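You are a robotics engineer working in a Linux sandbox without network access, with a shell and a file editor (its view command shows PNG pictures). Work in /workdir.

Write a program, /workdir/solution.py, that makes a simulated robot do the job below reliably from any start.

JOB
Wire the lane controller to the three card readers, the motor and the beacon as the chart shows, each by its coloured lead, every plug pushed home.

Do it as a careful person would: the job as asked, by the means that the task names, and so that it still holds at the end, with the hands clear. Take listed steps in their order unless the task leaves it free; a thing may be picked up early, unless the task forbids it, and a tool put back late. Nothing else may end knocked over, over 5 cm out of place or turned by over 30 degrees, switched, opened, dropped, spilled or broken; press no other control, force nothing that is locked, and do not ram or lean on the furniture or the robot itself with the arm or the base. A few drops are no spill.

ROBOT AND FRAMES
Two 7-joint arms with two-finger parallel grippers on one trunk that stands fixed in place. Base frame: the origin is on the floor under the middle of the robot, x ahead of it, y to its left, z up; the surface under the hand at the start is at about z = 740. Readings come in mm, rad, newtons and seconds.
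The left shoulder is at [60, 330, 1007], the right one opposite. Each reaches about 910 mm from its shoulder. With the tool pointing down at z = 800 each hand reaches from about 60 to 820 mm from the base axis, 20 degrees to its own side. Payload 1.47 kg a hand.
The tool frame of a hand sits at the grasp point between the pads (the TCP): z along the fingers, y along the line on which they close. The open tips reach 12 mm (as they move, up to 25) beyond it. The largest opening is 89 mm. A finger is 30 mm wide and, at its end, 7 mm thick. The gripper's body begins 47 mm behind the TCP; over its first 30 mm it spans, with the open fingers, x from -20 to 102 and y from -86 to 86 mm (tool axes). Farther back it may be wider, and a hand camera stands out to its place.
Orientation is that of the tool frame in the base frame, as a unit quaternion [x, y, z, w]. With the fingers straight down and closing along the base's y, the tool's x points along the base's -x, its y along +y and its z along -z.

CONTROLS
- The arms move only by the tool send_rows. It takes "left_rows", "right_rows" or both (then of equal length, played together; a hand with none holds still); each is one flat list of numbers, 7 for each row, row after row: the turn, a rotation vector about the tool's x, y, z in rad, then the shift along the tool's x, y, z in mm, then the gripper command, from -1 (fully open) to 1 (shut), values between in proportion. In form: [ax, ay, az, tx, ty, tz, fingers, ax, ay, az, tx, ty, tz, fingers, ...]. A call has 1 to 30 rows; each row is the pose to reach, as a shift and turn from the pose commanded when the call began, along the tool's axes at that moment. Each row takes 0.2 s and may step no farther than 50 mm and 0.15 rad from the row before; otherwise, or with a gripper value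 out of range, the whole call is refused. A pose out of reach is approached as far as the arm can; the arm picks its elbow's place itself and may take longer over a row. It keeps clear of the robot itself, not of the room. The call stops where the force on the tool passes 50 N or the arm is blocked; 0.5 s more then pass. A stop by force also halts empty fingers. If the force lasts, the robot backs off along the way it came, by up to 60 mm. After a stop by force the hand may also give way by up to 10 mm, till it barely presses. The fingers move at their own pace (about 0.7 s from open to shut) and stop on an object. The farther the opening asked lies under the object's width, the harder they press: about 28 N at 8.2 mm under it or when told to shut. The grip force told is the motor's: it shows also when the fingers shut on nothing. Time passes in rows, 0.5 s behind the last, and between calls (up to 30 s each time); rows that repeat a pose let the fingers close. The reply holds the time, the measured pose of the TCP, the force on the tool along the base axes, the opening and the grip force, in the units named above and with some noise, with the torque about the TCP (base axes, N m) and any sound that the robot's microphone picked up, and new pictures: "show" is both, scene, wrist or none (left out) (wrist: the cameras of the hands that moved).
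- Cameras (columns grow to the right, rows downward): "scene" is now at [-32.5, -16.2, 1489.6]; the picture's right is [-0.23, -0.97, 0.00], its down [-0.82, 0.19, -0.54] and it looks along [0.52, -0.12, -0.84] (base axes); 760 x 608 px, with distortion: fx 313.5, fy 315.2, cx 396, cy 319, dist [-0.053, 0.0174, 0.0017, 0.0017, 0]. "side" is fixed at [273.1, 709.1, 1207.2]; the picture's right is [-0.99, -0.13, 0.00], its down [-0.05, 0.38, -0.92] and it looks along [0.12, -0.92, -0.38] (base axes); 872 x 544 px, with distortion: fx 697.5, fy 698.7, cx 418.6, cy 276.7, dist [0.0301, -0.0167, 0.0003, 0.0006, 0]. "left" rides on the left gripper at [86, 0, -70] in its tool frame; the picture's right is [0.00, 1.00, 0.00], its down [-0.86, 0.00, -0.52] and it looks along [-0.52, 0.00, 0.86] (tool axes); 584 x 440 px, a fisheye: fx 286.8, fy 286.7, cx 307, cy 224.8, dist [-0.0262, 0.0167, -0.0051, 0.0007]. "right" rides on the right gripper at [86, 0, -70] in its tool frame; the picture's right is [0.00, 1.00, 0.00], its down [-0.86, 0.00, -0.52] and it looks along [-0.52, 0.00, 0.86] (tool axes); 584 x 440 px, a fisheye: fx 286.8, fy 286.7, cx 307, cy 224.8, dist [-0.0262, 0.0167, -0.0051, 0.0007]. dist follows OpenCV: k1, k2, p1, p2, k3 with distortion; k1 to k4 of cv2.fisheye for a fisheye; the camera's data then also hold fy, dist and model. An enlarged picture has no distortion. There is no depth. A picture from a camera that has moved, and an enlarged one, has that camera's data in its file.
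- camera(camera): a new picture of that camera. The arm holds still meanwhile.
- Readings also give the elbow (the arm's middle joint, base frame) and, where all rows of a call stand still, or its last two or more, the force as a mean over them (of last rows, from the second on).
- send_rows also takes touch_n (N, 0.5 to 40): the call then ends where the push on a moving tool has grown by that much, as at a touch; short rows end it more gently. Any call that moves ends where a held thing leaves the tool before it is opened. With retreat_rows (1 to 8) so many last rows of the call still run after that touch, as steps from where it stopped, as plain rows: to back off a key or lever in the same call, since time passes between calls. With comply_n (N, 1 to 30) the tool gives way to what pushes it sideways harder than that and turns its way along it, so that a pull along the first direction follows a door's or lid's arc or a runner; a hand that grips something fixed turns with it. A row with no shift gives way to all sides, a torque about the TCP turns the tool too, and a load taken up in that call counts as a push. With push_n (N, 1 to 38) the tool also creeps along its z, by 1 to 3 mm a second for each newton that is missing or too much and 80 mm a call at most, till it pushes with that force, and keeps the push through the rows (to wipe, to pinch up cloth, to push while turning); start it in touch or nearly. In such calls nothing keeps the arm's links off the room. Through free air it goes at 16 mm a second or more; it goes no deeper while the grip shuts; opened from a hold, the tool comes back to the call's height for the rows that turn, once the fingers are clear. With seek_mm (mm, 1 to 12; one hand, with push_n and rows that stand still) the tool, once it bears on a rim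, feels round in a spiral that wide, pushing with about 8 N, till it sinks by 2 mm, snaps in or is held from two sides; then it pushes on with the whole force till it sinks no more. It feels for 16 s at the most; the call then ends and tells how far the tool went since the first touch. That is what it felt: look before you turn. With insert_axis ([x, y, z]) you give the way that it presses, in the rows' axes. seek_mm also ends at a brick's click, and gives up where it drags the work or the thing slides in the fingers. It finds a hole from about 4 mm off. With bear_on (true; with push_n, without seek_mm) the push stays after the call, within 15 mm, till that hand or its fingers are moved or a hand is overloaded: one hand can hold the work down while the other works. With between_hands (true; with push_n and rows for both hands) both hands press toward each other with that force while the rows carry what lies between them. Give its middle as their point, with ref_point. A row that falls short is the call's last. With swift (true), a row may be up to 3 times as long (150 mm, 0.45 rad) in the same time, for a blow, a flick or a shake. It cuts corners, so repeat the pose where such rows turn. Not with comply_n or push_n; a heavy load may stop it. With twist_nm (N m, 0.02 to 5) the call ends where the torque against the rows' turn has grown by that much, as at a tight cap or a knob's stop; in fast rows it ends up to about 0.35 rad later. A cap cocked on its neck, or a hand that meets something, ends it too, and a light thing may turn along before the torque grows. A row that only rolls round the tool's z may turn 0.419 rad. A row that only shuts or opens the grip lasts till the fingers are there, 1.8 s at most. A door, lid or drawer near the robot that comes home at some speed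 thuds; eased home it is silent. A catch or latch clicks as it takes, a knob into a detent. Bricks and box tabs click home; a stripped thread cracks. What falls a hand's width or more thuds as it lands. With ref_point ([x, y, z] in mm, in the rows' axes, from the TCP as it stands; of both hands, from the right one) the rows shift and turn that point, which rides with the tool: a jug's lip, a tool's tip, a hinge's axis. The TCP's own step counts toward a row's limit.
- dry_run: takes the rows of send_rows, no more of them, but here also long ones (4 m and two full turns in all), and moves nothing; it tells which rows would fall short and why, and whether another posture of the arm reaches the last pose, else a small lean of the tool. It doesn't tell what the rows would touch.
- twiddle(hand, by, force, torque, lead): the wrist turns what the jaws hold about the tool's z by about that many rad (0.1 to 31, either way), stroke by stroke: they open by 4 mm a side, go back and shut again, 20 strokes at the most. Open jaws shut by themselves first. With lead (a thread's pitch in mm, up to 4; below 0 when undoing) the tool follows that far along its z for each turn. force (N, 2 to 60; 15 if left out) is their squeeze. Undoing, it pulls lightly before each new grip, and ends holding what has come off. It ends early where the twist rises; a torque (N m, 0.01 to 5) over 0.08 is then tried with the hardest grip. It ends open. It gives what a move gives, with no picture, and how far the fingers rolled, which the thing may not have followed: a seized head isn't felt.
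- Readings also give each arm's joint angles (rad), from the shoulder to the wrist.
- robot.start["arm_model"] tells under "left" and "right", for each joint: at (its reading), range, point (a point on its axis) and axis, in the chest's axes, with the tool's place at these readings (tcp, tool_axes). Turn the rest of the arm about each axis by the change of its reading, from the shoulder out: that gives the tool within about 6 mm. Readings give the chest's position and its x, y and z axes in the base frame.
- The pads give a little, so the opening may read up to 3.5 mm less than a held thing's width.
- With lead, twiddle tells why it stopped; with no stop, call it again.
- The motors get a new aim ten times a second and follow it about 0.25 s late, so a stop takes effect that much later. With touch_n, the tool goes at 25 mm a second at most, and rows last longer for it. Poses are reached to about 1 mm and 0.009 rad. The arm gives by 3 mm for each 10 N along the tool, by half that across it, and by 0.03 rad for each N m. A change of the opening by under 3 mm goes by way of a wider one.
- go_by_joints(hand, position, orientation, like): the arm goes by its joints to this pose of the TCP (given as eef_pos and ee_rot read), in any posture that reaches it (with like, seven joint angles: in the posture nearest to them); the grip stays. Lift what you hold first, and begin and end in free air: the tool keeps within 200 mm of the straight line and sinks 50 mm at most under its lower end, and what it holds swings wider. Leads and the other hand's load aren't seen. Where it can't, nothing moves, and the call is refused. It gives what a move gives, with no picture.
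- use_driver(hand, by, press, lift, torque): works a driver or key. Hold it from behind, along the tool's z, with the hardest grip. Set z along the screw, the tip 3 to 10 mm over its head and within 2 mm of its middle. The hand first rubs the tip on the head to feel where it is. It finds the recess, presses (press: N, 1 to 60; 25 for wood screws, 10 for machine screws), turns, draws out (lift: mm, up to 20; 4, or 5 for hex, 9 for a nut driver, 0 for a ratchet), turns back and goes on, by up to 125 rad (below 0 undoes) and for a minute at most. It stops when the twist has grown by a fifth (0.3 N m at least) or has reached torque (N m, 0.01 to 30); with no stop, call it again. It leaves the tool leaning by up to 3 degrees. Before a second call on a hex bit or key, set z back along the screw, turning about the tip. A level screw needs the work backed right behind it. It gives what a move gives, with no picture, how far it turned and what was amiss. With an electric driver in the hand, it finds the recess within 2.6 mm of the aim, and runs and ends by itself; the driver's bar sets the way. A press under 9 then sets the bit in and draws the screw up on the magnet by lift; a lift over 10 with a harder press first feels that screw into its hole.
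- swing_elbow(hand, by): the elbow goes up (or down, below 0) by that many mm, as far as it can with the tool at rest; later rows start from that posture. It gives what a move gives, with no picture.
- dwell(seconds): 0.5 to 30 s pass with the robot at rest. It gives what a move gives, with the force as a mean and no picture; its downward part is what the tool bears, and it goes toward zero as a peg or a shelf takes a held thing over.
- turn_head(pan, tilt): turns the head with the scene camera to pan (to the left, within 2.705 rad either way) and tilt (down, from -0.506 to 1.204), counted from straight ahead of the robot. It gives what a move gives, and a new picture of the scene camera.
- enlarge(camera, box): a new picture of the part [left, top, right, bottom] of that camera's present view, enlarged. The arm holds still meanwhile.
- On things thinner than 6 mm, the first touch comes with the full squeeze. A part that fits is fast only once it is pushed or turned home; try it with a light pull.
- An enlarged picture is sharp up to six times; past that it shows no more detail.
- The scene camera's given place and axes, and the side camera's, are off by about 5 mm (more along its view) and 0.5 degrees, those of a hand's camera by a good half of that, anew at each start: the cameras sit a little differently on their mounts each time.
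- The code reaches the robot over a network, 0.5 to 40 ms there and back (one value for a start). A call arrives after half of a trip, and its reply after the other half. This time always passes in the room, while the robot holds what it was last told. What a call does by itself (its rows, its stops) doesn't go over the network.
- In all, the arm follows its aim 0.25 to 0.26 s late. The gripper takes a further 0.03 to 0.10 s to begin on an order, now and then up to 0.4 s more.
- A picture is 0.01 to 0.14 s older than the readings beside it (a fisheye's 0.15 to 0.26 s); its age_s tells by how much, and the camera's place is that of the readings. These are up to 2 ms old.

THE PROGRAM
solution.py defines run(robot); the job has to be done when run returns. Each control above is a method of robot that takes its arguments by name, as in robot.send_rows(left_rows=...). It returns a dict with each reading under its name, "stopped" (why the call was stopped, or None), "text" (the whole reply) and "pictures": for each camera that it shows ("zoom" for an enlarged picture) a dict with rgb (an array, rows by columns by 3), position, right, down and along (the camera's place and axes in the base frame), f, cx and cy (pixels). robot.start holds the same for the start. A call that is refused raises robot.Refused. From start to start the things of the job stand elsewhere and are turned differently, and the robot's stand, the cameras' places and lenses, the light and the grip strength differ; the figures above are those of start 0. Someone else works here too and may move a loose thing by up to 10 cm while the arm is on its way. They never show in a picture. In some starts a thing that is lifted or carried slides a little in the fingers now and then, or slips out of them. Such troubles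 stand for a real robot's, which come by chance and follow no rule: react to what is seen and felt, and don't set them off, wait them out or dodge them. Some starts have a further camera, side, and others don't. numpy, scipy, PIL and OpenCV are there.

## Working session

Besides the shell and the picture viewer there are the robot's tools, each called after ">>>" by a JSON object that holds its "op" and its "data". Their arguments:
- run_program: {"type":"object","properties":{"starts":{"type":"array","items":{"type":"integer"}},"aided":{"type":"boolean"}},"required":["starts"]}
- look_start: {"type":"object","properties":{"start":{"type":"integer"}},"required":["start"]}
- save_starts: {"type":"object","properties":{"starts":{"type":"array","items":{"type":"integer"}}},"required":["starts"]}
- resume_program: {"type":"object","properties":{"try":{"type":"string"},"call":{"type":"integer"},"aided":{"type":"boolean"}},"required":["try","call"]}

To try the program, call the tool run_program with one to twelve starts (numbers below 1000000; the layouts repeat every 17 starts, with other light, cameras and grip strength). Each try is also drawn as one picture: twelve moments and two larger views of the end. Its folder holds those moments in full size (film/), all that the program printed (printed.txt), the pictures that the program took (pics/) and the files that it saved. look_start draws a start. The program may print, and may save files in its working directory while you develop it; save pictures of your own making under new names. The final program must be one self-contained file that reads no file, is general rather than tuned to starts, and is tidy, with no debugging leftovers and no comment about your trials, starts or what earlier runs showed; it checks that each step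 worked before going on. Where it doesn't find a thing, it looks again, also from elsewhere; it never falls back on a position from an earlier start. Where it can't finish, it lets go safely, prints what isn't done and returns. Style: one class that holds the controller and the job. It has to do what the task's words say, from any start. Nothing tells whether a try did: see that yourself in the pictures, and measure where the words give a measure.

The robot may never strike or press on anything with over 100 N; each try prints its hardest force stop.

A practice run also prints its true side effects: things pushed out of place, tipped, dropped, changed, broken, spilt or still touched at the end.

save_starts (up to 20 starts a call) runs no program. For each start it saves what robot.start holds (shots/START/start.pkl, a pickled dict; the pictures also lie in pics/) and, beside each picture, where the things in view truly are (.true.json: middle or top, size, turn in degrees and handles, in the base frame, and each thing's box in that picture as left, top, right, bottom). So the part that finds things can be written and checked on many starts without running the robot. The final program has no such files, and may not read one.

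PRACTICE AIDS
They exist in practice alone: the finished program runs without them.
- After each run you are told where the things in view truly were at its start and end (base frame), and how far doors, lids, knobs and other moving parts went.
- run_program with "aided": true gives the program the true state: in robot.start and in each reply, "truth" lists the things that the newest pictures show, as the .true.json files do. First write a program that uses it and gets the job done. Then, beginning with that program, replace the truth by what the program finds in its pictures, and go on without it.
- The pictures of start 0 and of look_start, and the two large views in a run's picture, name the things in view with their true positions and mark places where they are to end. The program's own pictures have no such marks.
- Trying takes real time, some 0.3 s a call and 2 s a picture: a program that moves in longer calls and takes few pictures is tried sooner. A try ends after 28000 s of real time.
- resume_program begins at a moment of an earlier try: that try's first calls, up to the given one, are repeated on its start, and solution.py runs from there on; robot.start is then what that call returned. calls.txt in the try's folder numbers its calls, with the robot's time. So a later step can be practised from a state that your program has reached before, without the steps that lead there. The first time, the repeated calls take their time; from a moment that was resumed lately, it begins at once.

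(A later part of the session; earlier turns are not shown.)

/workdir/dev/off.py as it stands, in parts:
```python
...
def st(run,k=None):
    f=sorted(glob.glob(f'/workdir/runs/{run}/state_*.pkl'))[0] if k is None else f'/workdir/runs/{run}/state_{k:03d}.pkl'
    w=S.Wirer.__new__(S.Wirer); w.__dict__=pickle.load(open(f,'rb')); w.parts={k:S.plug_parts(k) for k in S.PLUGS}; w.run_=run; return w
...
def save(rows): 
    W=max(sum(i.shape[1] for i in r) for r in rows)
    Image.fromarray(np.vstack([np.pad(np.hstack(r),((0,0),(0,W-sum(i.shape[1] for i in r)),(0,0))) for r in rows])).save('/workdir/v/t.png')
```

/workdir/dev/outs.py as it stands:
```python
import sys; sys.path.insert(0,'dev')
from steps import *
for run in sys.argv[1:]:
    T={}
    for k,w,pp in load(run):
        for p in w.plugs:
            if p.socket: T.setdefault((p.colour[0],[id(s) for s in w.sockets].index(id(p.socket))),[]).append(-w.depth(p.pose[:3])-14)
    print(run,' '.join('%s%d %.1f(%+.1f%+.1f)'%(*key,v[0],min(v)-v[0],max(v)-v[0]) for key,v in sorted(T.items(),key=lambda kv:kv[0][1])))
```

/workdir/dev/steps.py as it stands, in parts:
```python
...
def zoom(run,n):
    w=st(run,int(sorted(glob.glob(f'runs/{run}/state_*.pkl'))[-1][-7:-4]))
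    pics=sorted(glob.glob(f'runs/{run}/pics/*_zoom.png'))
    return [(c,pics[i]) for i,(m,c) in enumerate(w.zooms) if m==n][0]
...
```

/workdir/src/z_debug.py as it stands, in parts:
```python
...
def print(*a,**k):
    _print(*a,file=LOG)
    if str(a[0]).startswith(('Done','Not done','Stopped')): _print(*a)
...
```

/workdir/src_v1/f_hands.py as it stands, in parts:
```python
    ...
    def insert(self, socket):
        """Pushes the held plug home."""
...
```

```bash
cd /workdir && grep -A0 '!#485' runs/033_start1081/log.txt | cut -c150-500; grep -E '^#(48[0-9]|39[0-9]|40[0-2]) ' runs/033_start1081/moves.txt | cut -c1-330; python3 dev/outs.py $(cd runs; ls -d 033_* 027_*); grep -h -B3 -A1 'send_rows stopped in row 30' runs/0{22,23,27,33}_*/log.txt | cut -c1-140 | head -40; rm -f v/t.png; python3 dev/steps.py 033_start1081 17 26
```

```text
([-1.3, -1.4, 0.2], 15.9)] ['the left tool went since the first touch: [6.0, 1.3, 2.0]']
#390 t745.1 send_rows left 4 [642.1 301.1 771.7   4.1  15.1   0. ] [0.058, 0.527, -0.007, 2.032, -0.087, 0.323, 0.201] w 17.2 0.2 F [-0.1, 0.0, 0.1] ["left joints allow a turn about the tool's z of: [3.84, -3.665]"]
#391 t746.6 send_rows left 4 [642.1 301.1 771.7   4.1  15.1   0. ] [0.058, 0.527, -0.007, 2.032, -0.087, 0.323, 0.201] w 15.9 27.9 F [0.0, 0.8, 0.5] ["left joints allow a turn about the tool's z of: [3.84, -3.665]"]
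#392 t758.0 send_rows left 27 [657.8 124.8 829.    0.1  15.1  -0. ] [0.339, 0.546, 0.01, 1.785, -0.176, 0.569, 0.485] w 15.9 28.2 F [-0.1, 0.1, -0.6] ["left joints allow a turn about the tool's z of: [4.014, -3.316]"]
#394 t761.0 send_rows left 12 [672.  126.1 805.4   0.1  15.1  -0. ] [0.332, 0.627, 0.007, 1.73, -0.176, 0.545, 0.478] w 15.9 27.9 F [-0.5, -0.6, -0.1] ["left joints allow a turn about the tool's z of: [4.014, -3.316]"]
#395 t762.2 send_rows left 3 [673.3 126.2 804.6   0.1  15.1  -0. ] [0.332, 0.632, 0.007, 1.723, -0.175, 0.546, 0.476] w 15.9 28.0 F [0.4, -0.2, -0.3] ["left joints allow a turn about the tool's z of: [4.014, -3.316]"]
#396 t779.7 send_rows left 30 [685.3 127.2 807.4   0.3  12.3  -2.7] [0.267, 0.672, 0.061, 1.634, -0.105, 0.62, 0.398] w 15.9 27.7 F [-4.0, -3.4, -6.7] ["left joints allow a turn about the tool's z of: [3.84, -3.142]", 'the left tool went since the first touch: [4.4, 1.7, 1.0]']
#397 t781.6 send_rows left 7 [676.6 129.3 812.    0.6  15.9  -0.1] [0.332, 0.62, -0.002, 1.728, -0.176, 0.538, 0.48] w 15.9 27.8 F [-3.7, -0.5, -0.5] ["left joints allow a turn about the tool's z of: [4.014, -3.316]"]
#398 t788.8 send_rows left 15 [643.7 244.5 833.4   3.   15.6  -0.1] [0.159, 0.41, -0.003, 1.998, -0.113, 0.468, 0.3] w 15.9 27.5 F [0.2, 0.0, -0.4] ["left joints allow a turn about the tool's z of: [4.014, -3.491]"]
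#399 t794.4 send_rows left 14 [642.8 296.5 773.3   3.9  15.1  -0.1] [0.072, 0.525, -0.012, 2.028, -0.079, 0.328, 0.201] w 15.9 27.8 F [0.1, 0.1, 0.6] ["left joints allow a turn about the tool's z of: [3.84, -3.665]"]
#400 t796.0 send_rows left 4 [642.8 296.4 773.3   3.9  15.1  -0.1] [0.072, 0.525, -0.012, 2.028, -0.079, 0.328, 0.202] w 23.9 0.1 F [0.3, -0.8, 0.3] ["left joints allow a turn about the tool's z of: [3.84, -3.665]"]
#401 t797.3 send_rows left 4 [633.2 296.2 806.2   3.9  15.1  -0.2] [0.07, 0.426, -0.007, 2.068, -0.075, 0.386, 0.197] w 23.9 0.0 F [-1.0, 0.0, -0.3] ["left joints allow a turn about the tool's z of: [3.84, -3.665]"]
#402 t798.7 send_rows left 4 [604.1 296.6 905.6   3.9  15.1  -0.2] [0.068, 0.155, 0.002, 2.124, -0.059, 0.6, 0.182] w 23.9 0.0 F [0.1, -0.4, -0.2] ["left joints allow a turn about the tool's z of: [3.316, -2.967]"]
#480 t935.4 send_rows left 4 [590.1 240.9 770.5  78.2   5.9  -0.5] [0.236, 0.504, -0.042, 1.974, -0.136, 0.66, 1.672] w 15.9 27.8 F [0.9, 0.2, 2.7] ["left joints allow a turn about the tool's z of: [5.236, -2.094]"]
#481 t944.9 send_rows left 26 [662.1 124.9 826.7  -0.1   5.6   0. ] [0.148, 0.658, 0.237, 1.571, -0.236, 0.846, 0.48] w 15.9 27.7 F [0.0, -0.1, -0.6] ["left joints allow a turn about the tool's z of: [3.84, -3.142]"]
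#483 t947.6 send_rows left 10 [672.1 126.5 804.1  -0.1   6.   -0.3] [0.15, 0.717, 0.227, 1.543, -0.244, 0.806, 0.475] w 15.9 28.3 F [-0.7, 0.6, 0.5] ["left joints allow a turn about the tool's z of: [3.84, -3.142]"]
#484 t948.7 send_rows left 3 [672.2 125.3 803.8   0.5   6.    0.2] [0.161, 0.721, 0.22, 1.534, -0.25, 0.815, 0.489] w 15.9 27.8 F [-1.0, 0.1, 0.2] ["left joints allow a turn about the tool's z of: [3.84, -3.142]"]
#485 t962.8 send_rows left 30 [688.7 126.5 806.2  -0.    2.1  -0.9] [0.148, 0.813, 0.234, 1.353, -0.201, 0.958, 0.419] w 15.9 27.8 F [-1.3, -1.4, 0.2] ["left joints allow a turn about the tool's z of: [3.84, -2.967]", 'the left tool went since the first touch: [6.0, 1.3, 2.0]', 'stopped in row 30 (left hand): it sank and bears a
#486 t964.5 send_rows left 6 [688.8 126.4 806.2  -0.    2.1  -0.9] [0.148, 0.813, 0.232, 1.351, -0.201, 0.96, 0.419] w 15.9 28.6 F [-1.4, -0.1, 0.0] ["left joints allow a turn about the tool's z of: [3.84, -2.967]"]
#487 t966.0 send_rows left 4 [688.9 126.4 806.1  -0.    1.6  -1. ] [0.148, 0.82, 0.234, 1.337, -0.197, 0.974, 0.415] w 24.3 0.0 F [0.4, 0.4, -1.1] ["left joints allow a turn about the tool's z of: [3.84, -2.967]"]
#488 t967.3 send_rows left 4 [687.6 126.2 840.    0.    1.9   0.1] [0.161, 0.771, 0.23, 1.319, -0.199, 1.042, 0.422] w 24.3 0.0 F [0.4, -0.3, -0.2] ["left joints allow a turn about the tool's z of: [3.84, -2.967]"]
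#489 t968.6 send_rows left 3 [659.4 134.5 906.8   0.    1.9   0.1] [0.136, 0.586, 0.248, 1.429, -0.166, 1.114, 0.412] w 24.3 0.1 F [0.3, 0.3, 0.2] ["left joints allow a turn about the tool's z of: [3.84, -2.793]"]
027_start1022 b0 -1.2(+0.0+0.3) y1 -0.9(-0.0+0.3) g2 -0.8(+0.0+0.2) y3 -1.3(-0.2+0.2) g4 -0.9(+0.0+0.0) b5 -1.0(+0.0+0.4) r6 -0.4(-0.0+0.1) o7 -0.4(+0.0+0.4) o8 1.0(-0.2+0.0) r9 0.7(+0.0+0.2)
027_start1023 b0 0.0(+0.0+0.6) y1 -0.9(+0.0+0.8) g2 0.0(+0.0+0.2) y3 -0.5(-0.3+0.0) g4 -0.0(+0.0+0.0) b5 0.4(+0.0+0.9) r6 0.5(-0.1+0.0) o7 -0.1(-0.4+0.1) o8 0.2(+0.0+0.4) r9 0.4(+0.0+0.2)
027_start1024 b0 -1.1(+0.0+0.4) y1 -0.9(+0.0+0.4) g2 -0.3(+0.0+0.2) y3 -0.7(-0.0+0.2) g4 -0.4(+0.0+0.0) b5 -0.8(-0.0+0.2) r6 -0.2(-0.1+0.2) o7 -0.1(-0.1+0.0) o8 -0.3(+0.0+0.2) r9 -0.7(+0.0+0.6)
027_start1025 b0 -0.5(-0.0+0.2) y1 -0.6(+0.0+0.4) g2 -0.5(+0.0+0.2) y3 -0.8(+0.0+0.1) g4 -0.9(+0.0+0.0) b5 -0.5(+0.0+0.1) r6 0.2(+0.0+0.1) o7 -0.0(-0.4+0.0) o8 -0.2(+0.0+0.4) r9 -0.2(+0.0+0.2)
027_start1026 b0 -1.8(+0.0+0.5) y1 -1.4(+0.0+0.9) g2 -0.8(+0.0+0.5) g4 0.6(-0.2+0.0) b5 0.9(-0.0+0.2) r6 0.9(+0.0+0.6) o7 -0.4(-0.2+0.5) o8 -1.0(-0.2+0.2) r9 -0.7(-0.3+0.0)
027_start1030 b0 -1.1(+0.0+0.5) y1 -1.5(-0.1+0.3) g2 -0.7(+0.0+0.1) y3 -1.5(-0.2+0.3) g4 -0.8(+0.0+0.0) b5 -0.6(+0.0+0.8) r6 0.5(-0.0+0.3) o7 -0.0(-0.1+0.1) o8 -0.9(+0.0+2.1) r9 -0.4(+0.0+0.6)
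027_start1033 b0 0.1(-0.1+0.1) y1 -0.8(+0.0+0.5) g2 -0.4(+0.0+0.1) y3 -0.1(-0.0+0.2) g4 -0.1(+0.0+0.0) b5 -0.5(-0.0+0.1) r6 -0.1(-0.1+0.0) o7 -0.6(-0.0+0.3) o8 -0.4(-0.0+1.1) r9 -0.1(-0.1+0.0)
027_start1036 b0 -0.9(-0.0+0.1) y1 -1.6(+0.0+0.2) g2 -0.6(+0.0+0.1) y3 -1.1(+0.0+0.3) g4 -0.5(+0.0+0.0) b5 -0.1(-0.1+0.0) r6 -0.0(+0.0+0.2) o7 -0.8(-0.5+0.0) o8 -1.4(-0.1+0.1) r9 -0.9(+0.0+0.5)
027_start1037 b0 -0.4(-0.1+0.2) y1 -1.2(-0.1+0.1) g2 -1.3(+0.0+0.1) y3 -0.7(-0.3+0.0) g4 -0.5(+0.0+0.0) b5 -0.4(+0.0+0.1) r6 -0.1(-0.0+0.3) o7 -0.1(-0.1+0.0) o8 -0.0(+0.0+0.2) r9 -0.4(+0.0+0.2)
027_start1047 b0 0.2(+0.0+0.7) y1 -0.9(+0.0+0.5) g2 0.0(-0.0+1.1) y3 -1.1(-0.2+0.2) g4 0.8(+0.0+0.0) b5 -0.3(+0.0+0.9) r6 0.4(-0.1+0.2) o7 -0.4(-0.3+0.4) o8 0.1(-0.1+0.2) r9 0.7(+0.0+0.3)
027_start1050 b0 -0.3(+0.0+0.7) y1 -1.0(+0.0+0.3) g2 -0.7(+0.0+0.2) y3 -1.0(+0.0+0.1) g4 -0.5(+0.0+0.0) b5 -0.6(+0.0+0.4) r6 -0.0(-0.1+0.2) o7 0.2(-0.1+0.1) o8 0.1(+0.0+0.4) r9 -0.0(+0.0+0.2)
027_start1067 b0 -0.3(+0.0+0.3) y1 -0.7(+0.0+0.4) g2 -0.6(+0.0+0.2) y3 -0.4(-0.5+0.3) g4 -0.7(+0.0+0.1) b5 -0.8(+0.0+0.3) r6 -0.4(+0.0+0.0) o7 -0.9(-0.1+0.3) o8 -0.4(-0.0+0.2) r9 0.0(-0.0+0.2)
033_start1027 b0 -0.8(+0.0+0.4) y1 -1.0(+0.0+0.5) g2 -0.6(+0.0+0.2) y3 -0.5(-0.1+0.1) g4 -0.3(+0.0+0.0) b5 -0.3(+0.0+0.3) r6 0.2(-0.1+0.0) o7 0.2(-0.1+0.5) o8 0.1(-0.0+0.2) r9 -0.5(+0.0+0.3)
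033_start1028 b0 1.1(-0.2+0.0) y1 -0.4(+0.0+0.3) g2 -0.7(+0.0+0.2) y3 -1.0(+0.0+0.5) g4 -0.7(+0.0+0.0) b5 -0.8(-0.1+0.1) r6 -0.7(+0.0+0.3) o7 -0.6(+0.0+0.1) o8 0.4(-0.1+0.2) r9 0.6(+0.0+0.3)
033_start1029 b0 -0.7(+0.0+0.2) y1 -0.8(+0.0+0.5) g2 -0.3(+0.0+0.0) y3 -0.7(+0.0+0.7) g4 -0.6(+0.0+0.0) b5 -0.4(-0.0+0.1) r6 0.2(+0.0+0.2) o7 0.1(+0.0+0.1) o8 -0.4(-0.1+1.1) r9 -0.4(-0.0+0.1)
033_start1031 b0 -0.1(-0.1+0.0) y1 -0.9(+0.0+0.4) g2 -0.7(+0.0+0.2) y3 -0.7(-0.2+0.1) g4 -0.8(+0.0+0.0) b5 -0.5(-0.0+0.1) r6 0.7(-0.1+0.0) o7 -0.8(-0.2+0.4) o8 -0.7(+0.0+0.5) r9 -0.3(+0.0+0.2)
033_start1032 b0 0.0(+0.0+0.4) y1 -0.9(+0.0+0.7) g2 -0.0(+0.0+0.3) y3 -0.1(-0.1+0.5) g4 0.6(+0.0+0.0) b5 0.6(+0.0+0.3) r6 0.7(-0.2+0.0) o7 -0.3(-0.1+0.6) o8 -0.5(-0.1+0.2) r9 -0.7(-0.0+0.1)
033_start1034 b0 -0.0(+0.0+0.2) y1 -1.2(+0.0+1.0) g2 -0.4(+0.0+0.2) y3 -1.1(-0.0+1.0) g4 -0.2(+0.0+0.0) b5 0.4(+0.0+0.0) r6 1.2(-0.1+0.0) o7 0.1(+0.0+1.1) o8 0.1(-0.2+0.5) r9 -0.6(+0.0+0.1)
033_start1035 b0 0.3(+0.0+0.1) y1 -0.7(-0.5+0.1) g2 -0.9(+0.0+0.3) y3 -1.0(-0.1+0.5) g4 -0.4(+0.0+0.0) b5 -0.2(-0.0+0.1) r6 -0.1(+0.0+0.2) o7 -0.5(-0.1+0.6) o8 0.7(-0.2+0.2) r9 0.4(+0.0+0.2)
033_start1038 b0 -0.7(+0.0+0.7) y1 -1.4(+0.0+0.5) g2 -0.4(+0.0+0.1) y3 -0.9(-0.1+0.1) g4 -0.7(+0.0+0.0) b5 0.0(+0.0+0.5) r6 0.2(-0.1+0.1) o7 -0.4(+0.0+0.9) o8 -0.6(+0.0+2.3) r9 -0.5(-0.1+0.1)
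033_start1043 b0 -1.0(-0.1+0.1) y1 -1.1(+0.0+1.1) g2 -0.3(+0.0+0.3) y3 -0.7(+0.0+0.8) g4 -0.5(+0.0+0.0) b5 0.2(-0.1+0.1) r6 0.5(+0.0+0.4) o7 -0.4(+0.0+0.3) o8 -0.6(+0.0+0.5) r9 -0.1(+0.0+0.2)
033_start1060 b0 -0.3(+0.0+0.3) y1 -1.5(+0.0+0.9) g2 -0.9(+0.0+0.3) y3 -1.0(+0.0+0.9) g4 0.1(+0.0+0.0) b5 0.0(-0.1+0.2) r6 0.2(+0.0+0.5) o7 -0.5(-0.0+0.0) o8 -0.7(+0.0+0.2) r9 -0.6(+0.0+0.5)
033_start1064 b0 -0.1(+0.0+0.6) y1 -1.3(+0.0+0.4) g2 -1.4(+0.0+0.2) y3 -1.2(-0.1+0.1) g4 -0.4(+0.0+0.0) b5 -0.2(+0.0+0.8) r6 -0.4(-0.1+0.2) o7 -1.1(-0.1+0.3) o8 -0.7(-0.2+0.1) r9 -0.5(+0.0+0.4)
033_start1081 b0 -0.7(-0.0+0.7) y1 -1.0(-0.1+0.2) g2 -1.1(+0.0+0.9) y3 -0.8(-0.1+0.6) g4 1.3(+0.0+0.0) b5 0.2(-0.0+0.8) r6 0.6(-0.1+0.2) o7 -0.0(-0.7+0.3) o8 -0.7(+0.0+0.5) r9 -0.2(+0.0+0.4)
   #190 t372 lowered miss [ 0.5 -0.6  0.3 -0.2  0.2 -0. ] [-0.3, 0.4, 1.0]
   #191 t374 took 15.9 asked 0 21.9
   held [ 3.8 -0.3  0.  -0.2 -3.6  0. ] fit 0.76
   !#197 send_rows stopped in row 30 (left hand): it sank and bears again, or is held from two sides; the commanded pose is now the measured
   #198 t401 pushed [ 1.2 -0.3  0.7  1.4  3.9  0. ]
--
   #479 t934 took 17.2 asked 17.0 0.2
   #480 t935 took 15.9 asked 0 27.8
   held [ 4.9 -0.1  0.   1.4  2.2  0. ] fit 0.86
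   !#485 send_rows stopped in row 30 (left hand): it sank and bears again, or is held from two sides; the commanded pose is now the measured
   #486 t964 pushed [-1.6  0.2  2.  -0.1  3.9  0. ]
```

View /workdir/v/t.png

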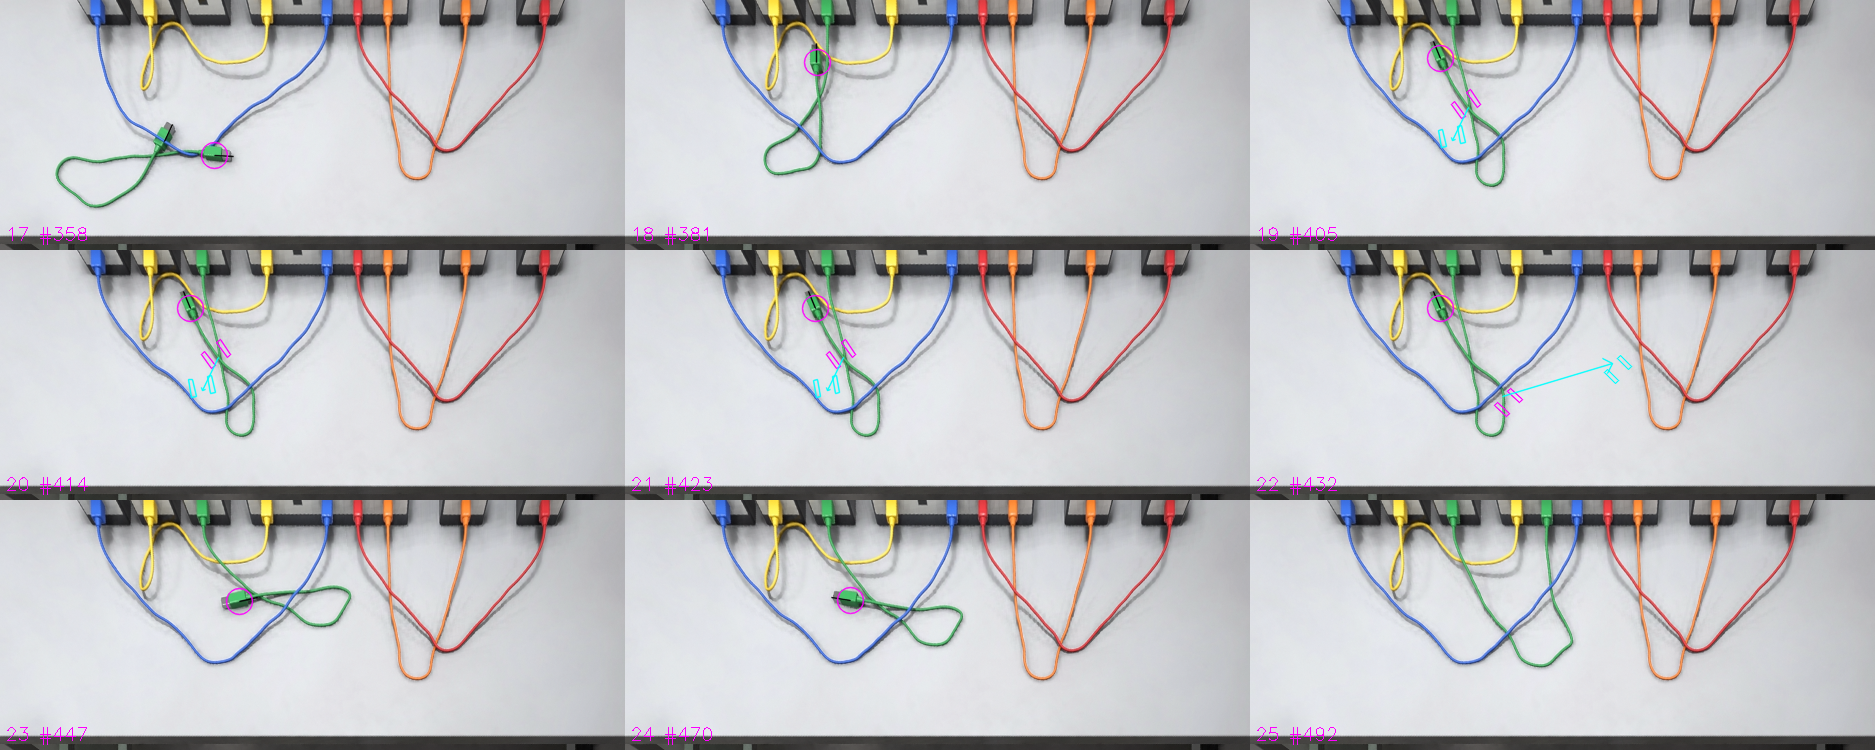

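```bash
cd /workdir && python3 - <<'EOF'
import glob,re,numpy as np
rows=[]
for f in sorted(glob.glob('runs/0[23][2379]_*/log.txt')):
    L=open(f).read().split('\n')
    for i,l in enumerate(L):
        if l.startswith('   held '):
            v=[float(x) for x in re.findall(r'\[([^\]]*)\]',l)[0].split()]
            ins=[x for x in L[max(i-9,0):i] if 'inspected' in x][-1]
            pr=[x for x in L[max(i-12,0):i] if 'propped' in x]
            rows.append((v[0],v[4],f[5:18],ins[ins.index('#'):][:90],[re.findall(r'\[([^\]]*)\]',x)[0].split()[2::2] for x in pr[-2:]],' | '.join(re.sub(r'\s+',' ',x)[:70] for x in L[i+1:i+3])))
a=np.array([r[0] for r in rows]); print(len(a),np.percentile(a,[0,1,5,25,50,75,95,99,100]))
for r in rows:
    if abs(r[0])>2.2: print(r)
EOF
```

```text
430 [-1.  -0.6 -0.4  0.1  0.4  0.9  2.   4.2 15.7]
(2.5, -14.2, '022_start1006', '#269 t532 inspected green [446.8  81.2 747.  262.8   0.    0. ] fit 0.92', [['747.3', '2.9']], " snap stopped in row 20 [': [6.8, -0.4, 1.4]'] |  #280 t563 pushed [ 2. -0.8 1. 0.2 2.9 0. ]")
(4.2, -19.7, '022_start1009', '#263 t502 inspected green [465.8 192.  747.  298.    0.    0. ] fit 0.92', [['746.3', '1.5']], " snap stopped in row 30 [': [6.7, -0.7, 0.9]'] |  #273 t534 pushed [4. 0.8 0.8 0.3 1.6 0. ]")
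(4.3, -16.5, '023_start1014', '#229 t434 inspected green [349.7  97.4 747.  246.3   0.    0. ] fit 0.91', [['747.7', '1.8']], " snap stopped in row 19 [': [6.6, -0.1, 1.3]'] |  #240 t463 pushed [ 2.8 -0. 0.2 0.2 1.9 0. ]")
(3.0, -1.1, '023_start1014', '#277 t515 inspected green [427.3 165.2 747.  255.    0.    0. ] fit 0.90 fl', [['747.2', '4.6']], " snap stopped in row 19 [': [6.8, -0.1, 1.3]'] |  #289 t545 pushed [ 0.1 0.1 1.1 -0.2 2.5 0. ]")
(3.0, -18.3, '023_start1015', '#296 t552 inspected green [453.1  71.5 747.  235.1   0.    0. ] fit 0.91', [['747.8', '0.7']], " snap stopped in row 19 [': [6.6, -0.1, 1.1]'] |  #307 t583 pushed [ 3.4 0. -0. 0.1 2. 0. ]")
(2.8, 2.5, '023_start1016', '#246 t474 inspected red [ 387.  -221.3  747.    70.9    0.     0. ] fit 0.91 fl', [['748.1', '8.6']], " snap stopped in row 15 [': [7.5, -0.3, 1.1]'] |  #258 t507 pushed [ 1.4 0.2 0.6 -0.3 2.3 0. ]")
(3.9, -18.1, '023_start1017', '#259 t493 inspected green [ 451.  -116.7  747.   263.2    0.     0. ] fit 0.89', [['746.7', '1.7']], " snap stopped in row 30 ['h: [6.4, 0.1, 1.2]'] |  #270 t527 pushed [3.4 0.3 2.1 0.3 2.3 0. ]")
(3.8, -20.6, '023_start1018', '#250 t478 inspected green [438.5 -87.7 747.  258.4   0.    0. ] fit 0.86', [['745.4', '1.']], " snap stopped in row 20 [': [6.8, -0.2, 1.4]'] |  #261 t510 pushed [4. 0. 1.1 0.1 2.6 0. ]")
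(4.0, -3.0, '023_start1019', '#103 t182 inspected blue [550.3  67.7 747.  448.8   0.    0. ] fit 0.76', [['748.1', '7.3']], ' !#113 send_rows stopped in row 16 (left hand): it sank and bears agai |  !#115 send_rows stopped in row 17 (left hand): it sank and bears agai')
(3.8, -3.6, '023_start1020', '#187 t367 inspected blue [395.1  12.6 747.  474.    0.    0. ] fit 0.78', [['750.', '7.5']], ' !#197 send_rows stopped in row 30 (left hand): it sank and bears agai |  #198 t401 pushed [ 1.2 -0.3 0.7 1.4 3.9 0. ]')
(3.7, -15.9, '027_start1023', '#254 t489 inspected green [448.2  83.3 747.  262.2   0.    0. ] fit 0.91', [['747.4', '2.5'], ['745.9', '-5.4']], " snap stopped in row 20 [': [7.1, -0.7, 1.3]'] |  #265 t520 pushed [ 2.7 -0.5 0.6 0.7 2.7 0. ]")
(2.7, 0.2, '027_start1037', '#233 t450 inspected blue [330.1  34.6 747.  309.2   0.    0. ] fit 0.93 fl', [['747.2', '3.4'], ['747.5', '2.7']], " snap stopped in row 19 ['h: [6.6, 0.3, 1.1]'] |  #245 t482 pushed [ 0.8 -0. 0.3 0.1 2.8 0. ]")
(15.7, -2.4, '027_start1047', '#461 t822 inspected green [586.8 282.4 747.   45.2   0.    0. ] fit 0.88 fl', [['747.7', '6.4'], ['746.6', '4.2']], "Setback: the green plug doesn't sit right in the fingers. | #475 t859 survey wired 1101011111")
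(4.2, -14.1, '033_start1032', '#296 t581 inspected green [455.9  79.1 747.  235.7   0.    0. ] fit 0.92', [['746.8', '1.8'], ['745.2', '-6.1']], " snap stopped in row 30 [': [6.6, -0.6, 1.0]'] |  #307 t616 pushed [ 2.2 -0.5 0.9 0.2 1.5 0. ]")
(2.6, -15.1, '033_start1043', '#399 t811 inspected green [465.4 192.2 747.  298.1   0.    0. ] fit 0.92', [['746.8', '2.2'], ['744.7', '-0.9']], " snap stopped in row 30 ['h: [6.9, 0.7, 1.3]'] |  #409 t843 pushed [ 2.4 0. 0.5 -0.3 2.7 0. ]")
(3.4, -18.9, '033_start1060', '#262 t512 inspected green [465.5 192.3 747.  298.2   0.    0. ] fit 0.92', [['747.1', '3.7'], ['745.6', '-4.6']], " snap stopped in row 19 ['h: [6.5, 0.1, 1.1]'] |  #272 t540 pushed [ 3.6 0.5 1.2 -0.1 2.3 0. ]")
(3.1, -1.8, '033_start1064', '#369 t703 inspected green [515.  282.9 747.  260.5   0.    0. ] fit 0.91 fl', [['747.4', '4.7'], ['745.7', '3.8']], " snap stopped in row 19 [': [6.9, -0.2, 1.1]'] |  #381 t732 pushed [ 0.4 -0.1 2.1 -0.2 2.2 0. ]")
(9.4, -2.4, '033_start1081', '#454 t884 inspected green [591.9 224.5 747.  100.6   0.    0. ] fit 0.90 fl', [['745.6', '8.9'], ['746.6', '30.2']], "Setback: the green plug doesn't sit right in the fingers. | #470 t918 survey wired 1111011111")
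(4.9, 2.2, '033_start1081', '#475 t926 inspected green [593.1 246.7 747.   77.9   0.    0. ] fit 0.89 fl', [['748.5', '6.7'], ['747.8', '2.5']], ' !#485 send_rows stopped in row 30 (left hand): it sank and bears agai |  #486 t964 pushed [-1.6 0.2 2. -0.1 3.9 0. ]')
```

```bash
cd /workdir && python3 - <<'EOF'
import sys; sys.path.insert(0,'dev')
from steps import *
run='033_start1081'; last=st(run,492)
ims=[]
for n,c in last.zooms:
    if (381<n<396 or 447<n<465 or 470<n<485) and c!='scene':
        im=cv2.resize(np.array(Image.open(zoom(run,n)[1]).convert('RGB')),(400,400)); cv2.putText(im,str(n),(5,20),0,0.7,(255,0,255),2); ims.append(im)
save([ims[i:i+3] for i in range(0,len(ims),3)])
EOF
```

```text
(no output)
```

View /workdir/v/t.png

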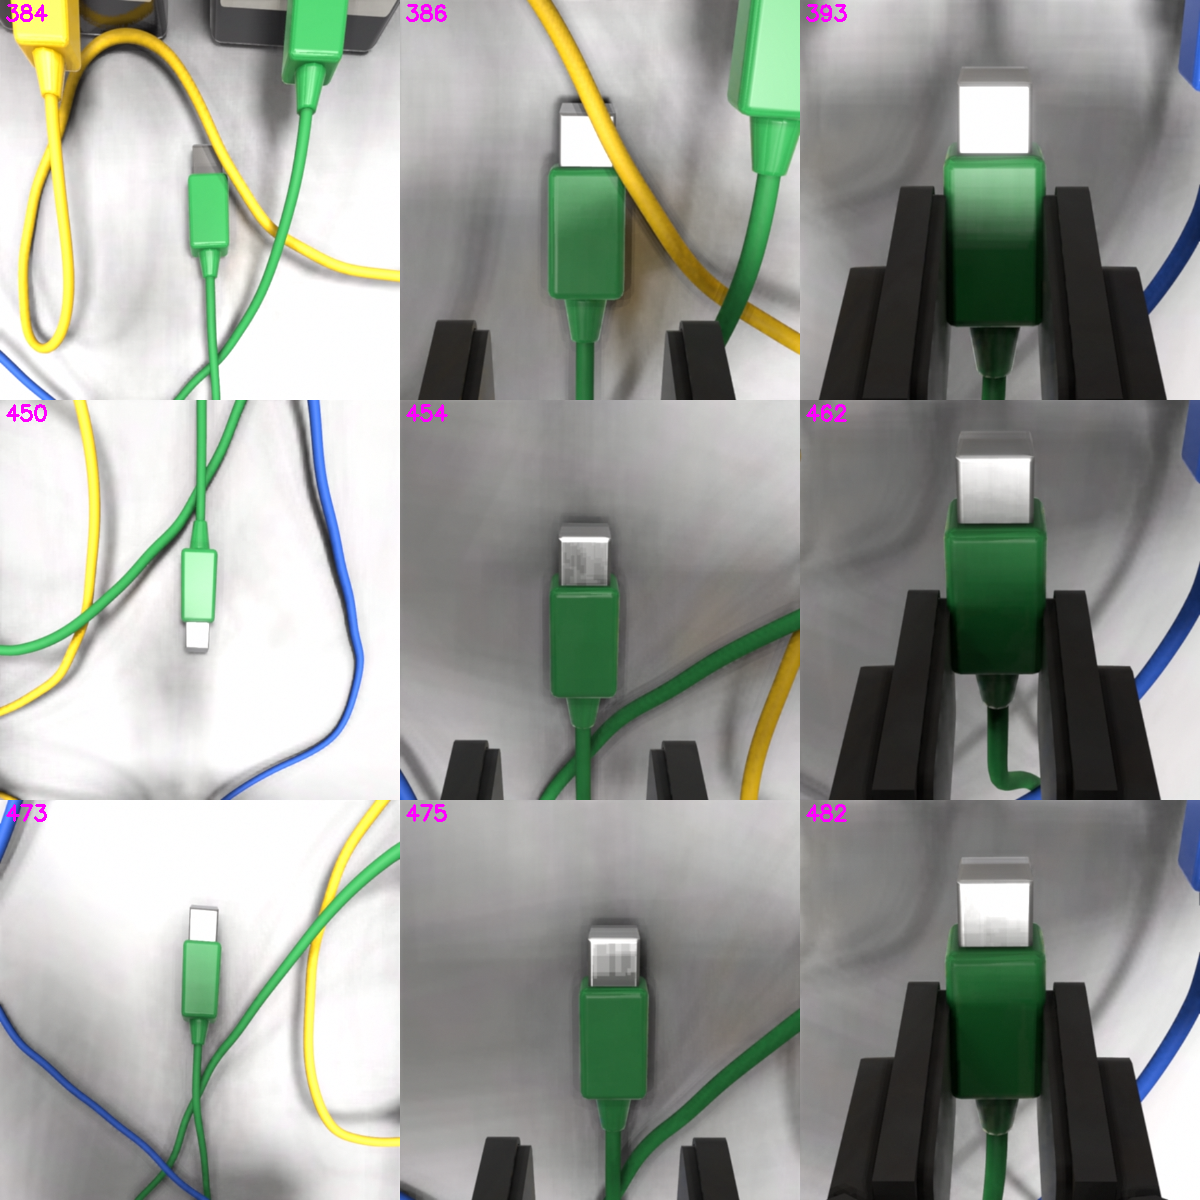

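```bash
cd /workdir && python3 - <<'EOF'
import glob,re,numpy as np
V=lambda l:[float(x) for x in re.findall(r'\[([^\]]*)\]',l)[0].split()]
fresh=[];P={0:[],1:[]}
for f in sorted(glob.glob('runs/0[123]*/log.txt')):
    if f[5:8]<'018': continue
    T=open(f).read()
    for part in re.split(r'\n(?=#\d+ t\d+ (?:WIRE|TOW))',T):
        L=part.split('\n')
        if ' WIRE ' not in L[0]: continue
        pushed=[l for l in L if ' pushed ' in l]; snap=any(l.startswith('   snap') for l in L)
        nos=[l[-30:] for l in L if l.startswith('   !') and 'first touch' in l]
        if ' IN ' in L[0]:
            ins=[l for l in L if 'inspected' in l]
            print('RE',f[5:18],L[0].split()[3],V(L[0])[0],V(ins[0])[0] if ins else None,'snap',snap,nos,V(pushed[0])[0] if pushed else [l for l in L if 'Setback' in l])
        else:
            if nos: print('   NOSNAP',f[5:18],L[0].split()[3],nos,snap,pushed and V(pushed[0]))
            if pushed and snap: fresh.append(V(pushed[0])[0])
            pr=[l for l in L if 'propped' in l]
            if pr:
                b=max(pr,key=lambda l:float(l.split('fit')[-1].split()[0])); ins=[l for l in L if 'inspected' in l]
                if ins: P[int(' fl' in ins[0])].append([V(b)[2],V(b)[4]])
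print(len(fresh),np.percentile(fresh,[0,1,5,50,95,100]))
for k in P: print(k,len(P[k]),np.percentile(P[k],[0,2,10,50,90,98,100],axis=0).T.round(1))
EOF
```

```text
RE 018_start22/l orange 598.8 599.8 snap True [] -0.1
RE 018_start22/l orange 598.9 600.1 snap True [] -0.2
RE 018_start22/l orange 599.0 600.1 snap True [] 0.2
RE 018_start22/l orange 598.9 600.0 snap True [] 0.2
RE 018_start22/l orange 598.9 600.0 snap True [] 0.2
RE 018_start22/l orange 598.9 599.9 snap True [] -0.3
RE 019_start35/l orange 699.3 700.6 snap True [] 0.1
   NOSNAP 019_start39/l blue ["first touch: [5.6, 2.1, 0.3]']"] False [-0.1, 0.7, 0.7, -0.7, 0.9, 0.0]
RE 022_start1006 blue 699.2 700.6 snap True [] 0.1
RE 023_start1014 green 599.7 599.6 snap True [] -0.1
RE 023_start1017 yellow 699.5 701.5 snap True [] 1.7
   NOSNAP 023_start1019 blue ["irst touch: [6.1, 1.1, -0.9]']", "first touch: [5.1, 2.2, 0.6]']"] False []
RE 023_start1019 yellow 700.6 701.0 snap True [] 0.7
RE 023_start1019 yellow 700.5 701.2 snap True [] 0.3
   NOSNAP 023_start1020 blue ["first touch: [6.7, 0.4, 2.9]']"] False [1.2, -0.3, 0.7, 1.4, 3.9, 0.0]
RE 023_start1020 green 548.9 548.1 snap True [] -0.4
RE 023_start1021 orange 698.6 699.9 snap True [] -0.1
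RE 027_start1030 orange 699.2 700.9 snap True [] 0.3
RE 027_start1033 orange 599.8 601.1 snap True [] 0.4
RE 027_start1047 green 699.5 700.3 snap True [] 0.5
RE 033_start1029 orange 600.0 600.7 snap True [] -0.1
RE 033_start1038 orange 700.2 700.6 snap True [] 0.1
RE 033_start1043 yellow 700.4 701.1 snap True [] 0.8
   NOSNAP 033_start1081 green ["first touch: [6.0, 1.3, 2.0]']"] False [-1.6, 0.2, 2.0, -0.1, 3.9, 0.0]
571 [-1.9  -1.43 -1.    0.1   1.4   4.8 ]
0 524 [[ 7.441e+02  7.460e+02  7.469e+02  7.478e+02  7.488e+02  7.496e+02
   7.553e+02]
 [-8.000e-01  6.000e-01  1.500e+00  4.600e+00  6.000e+00  7.400e+00
   9.500e+00]]
1 182 [[744.2 746.3 746.9 748.  751.  752.  762.6]
 [ -1.6   1.7   2.9   6.1  10.1  16.6  23.3]]
```

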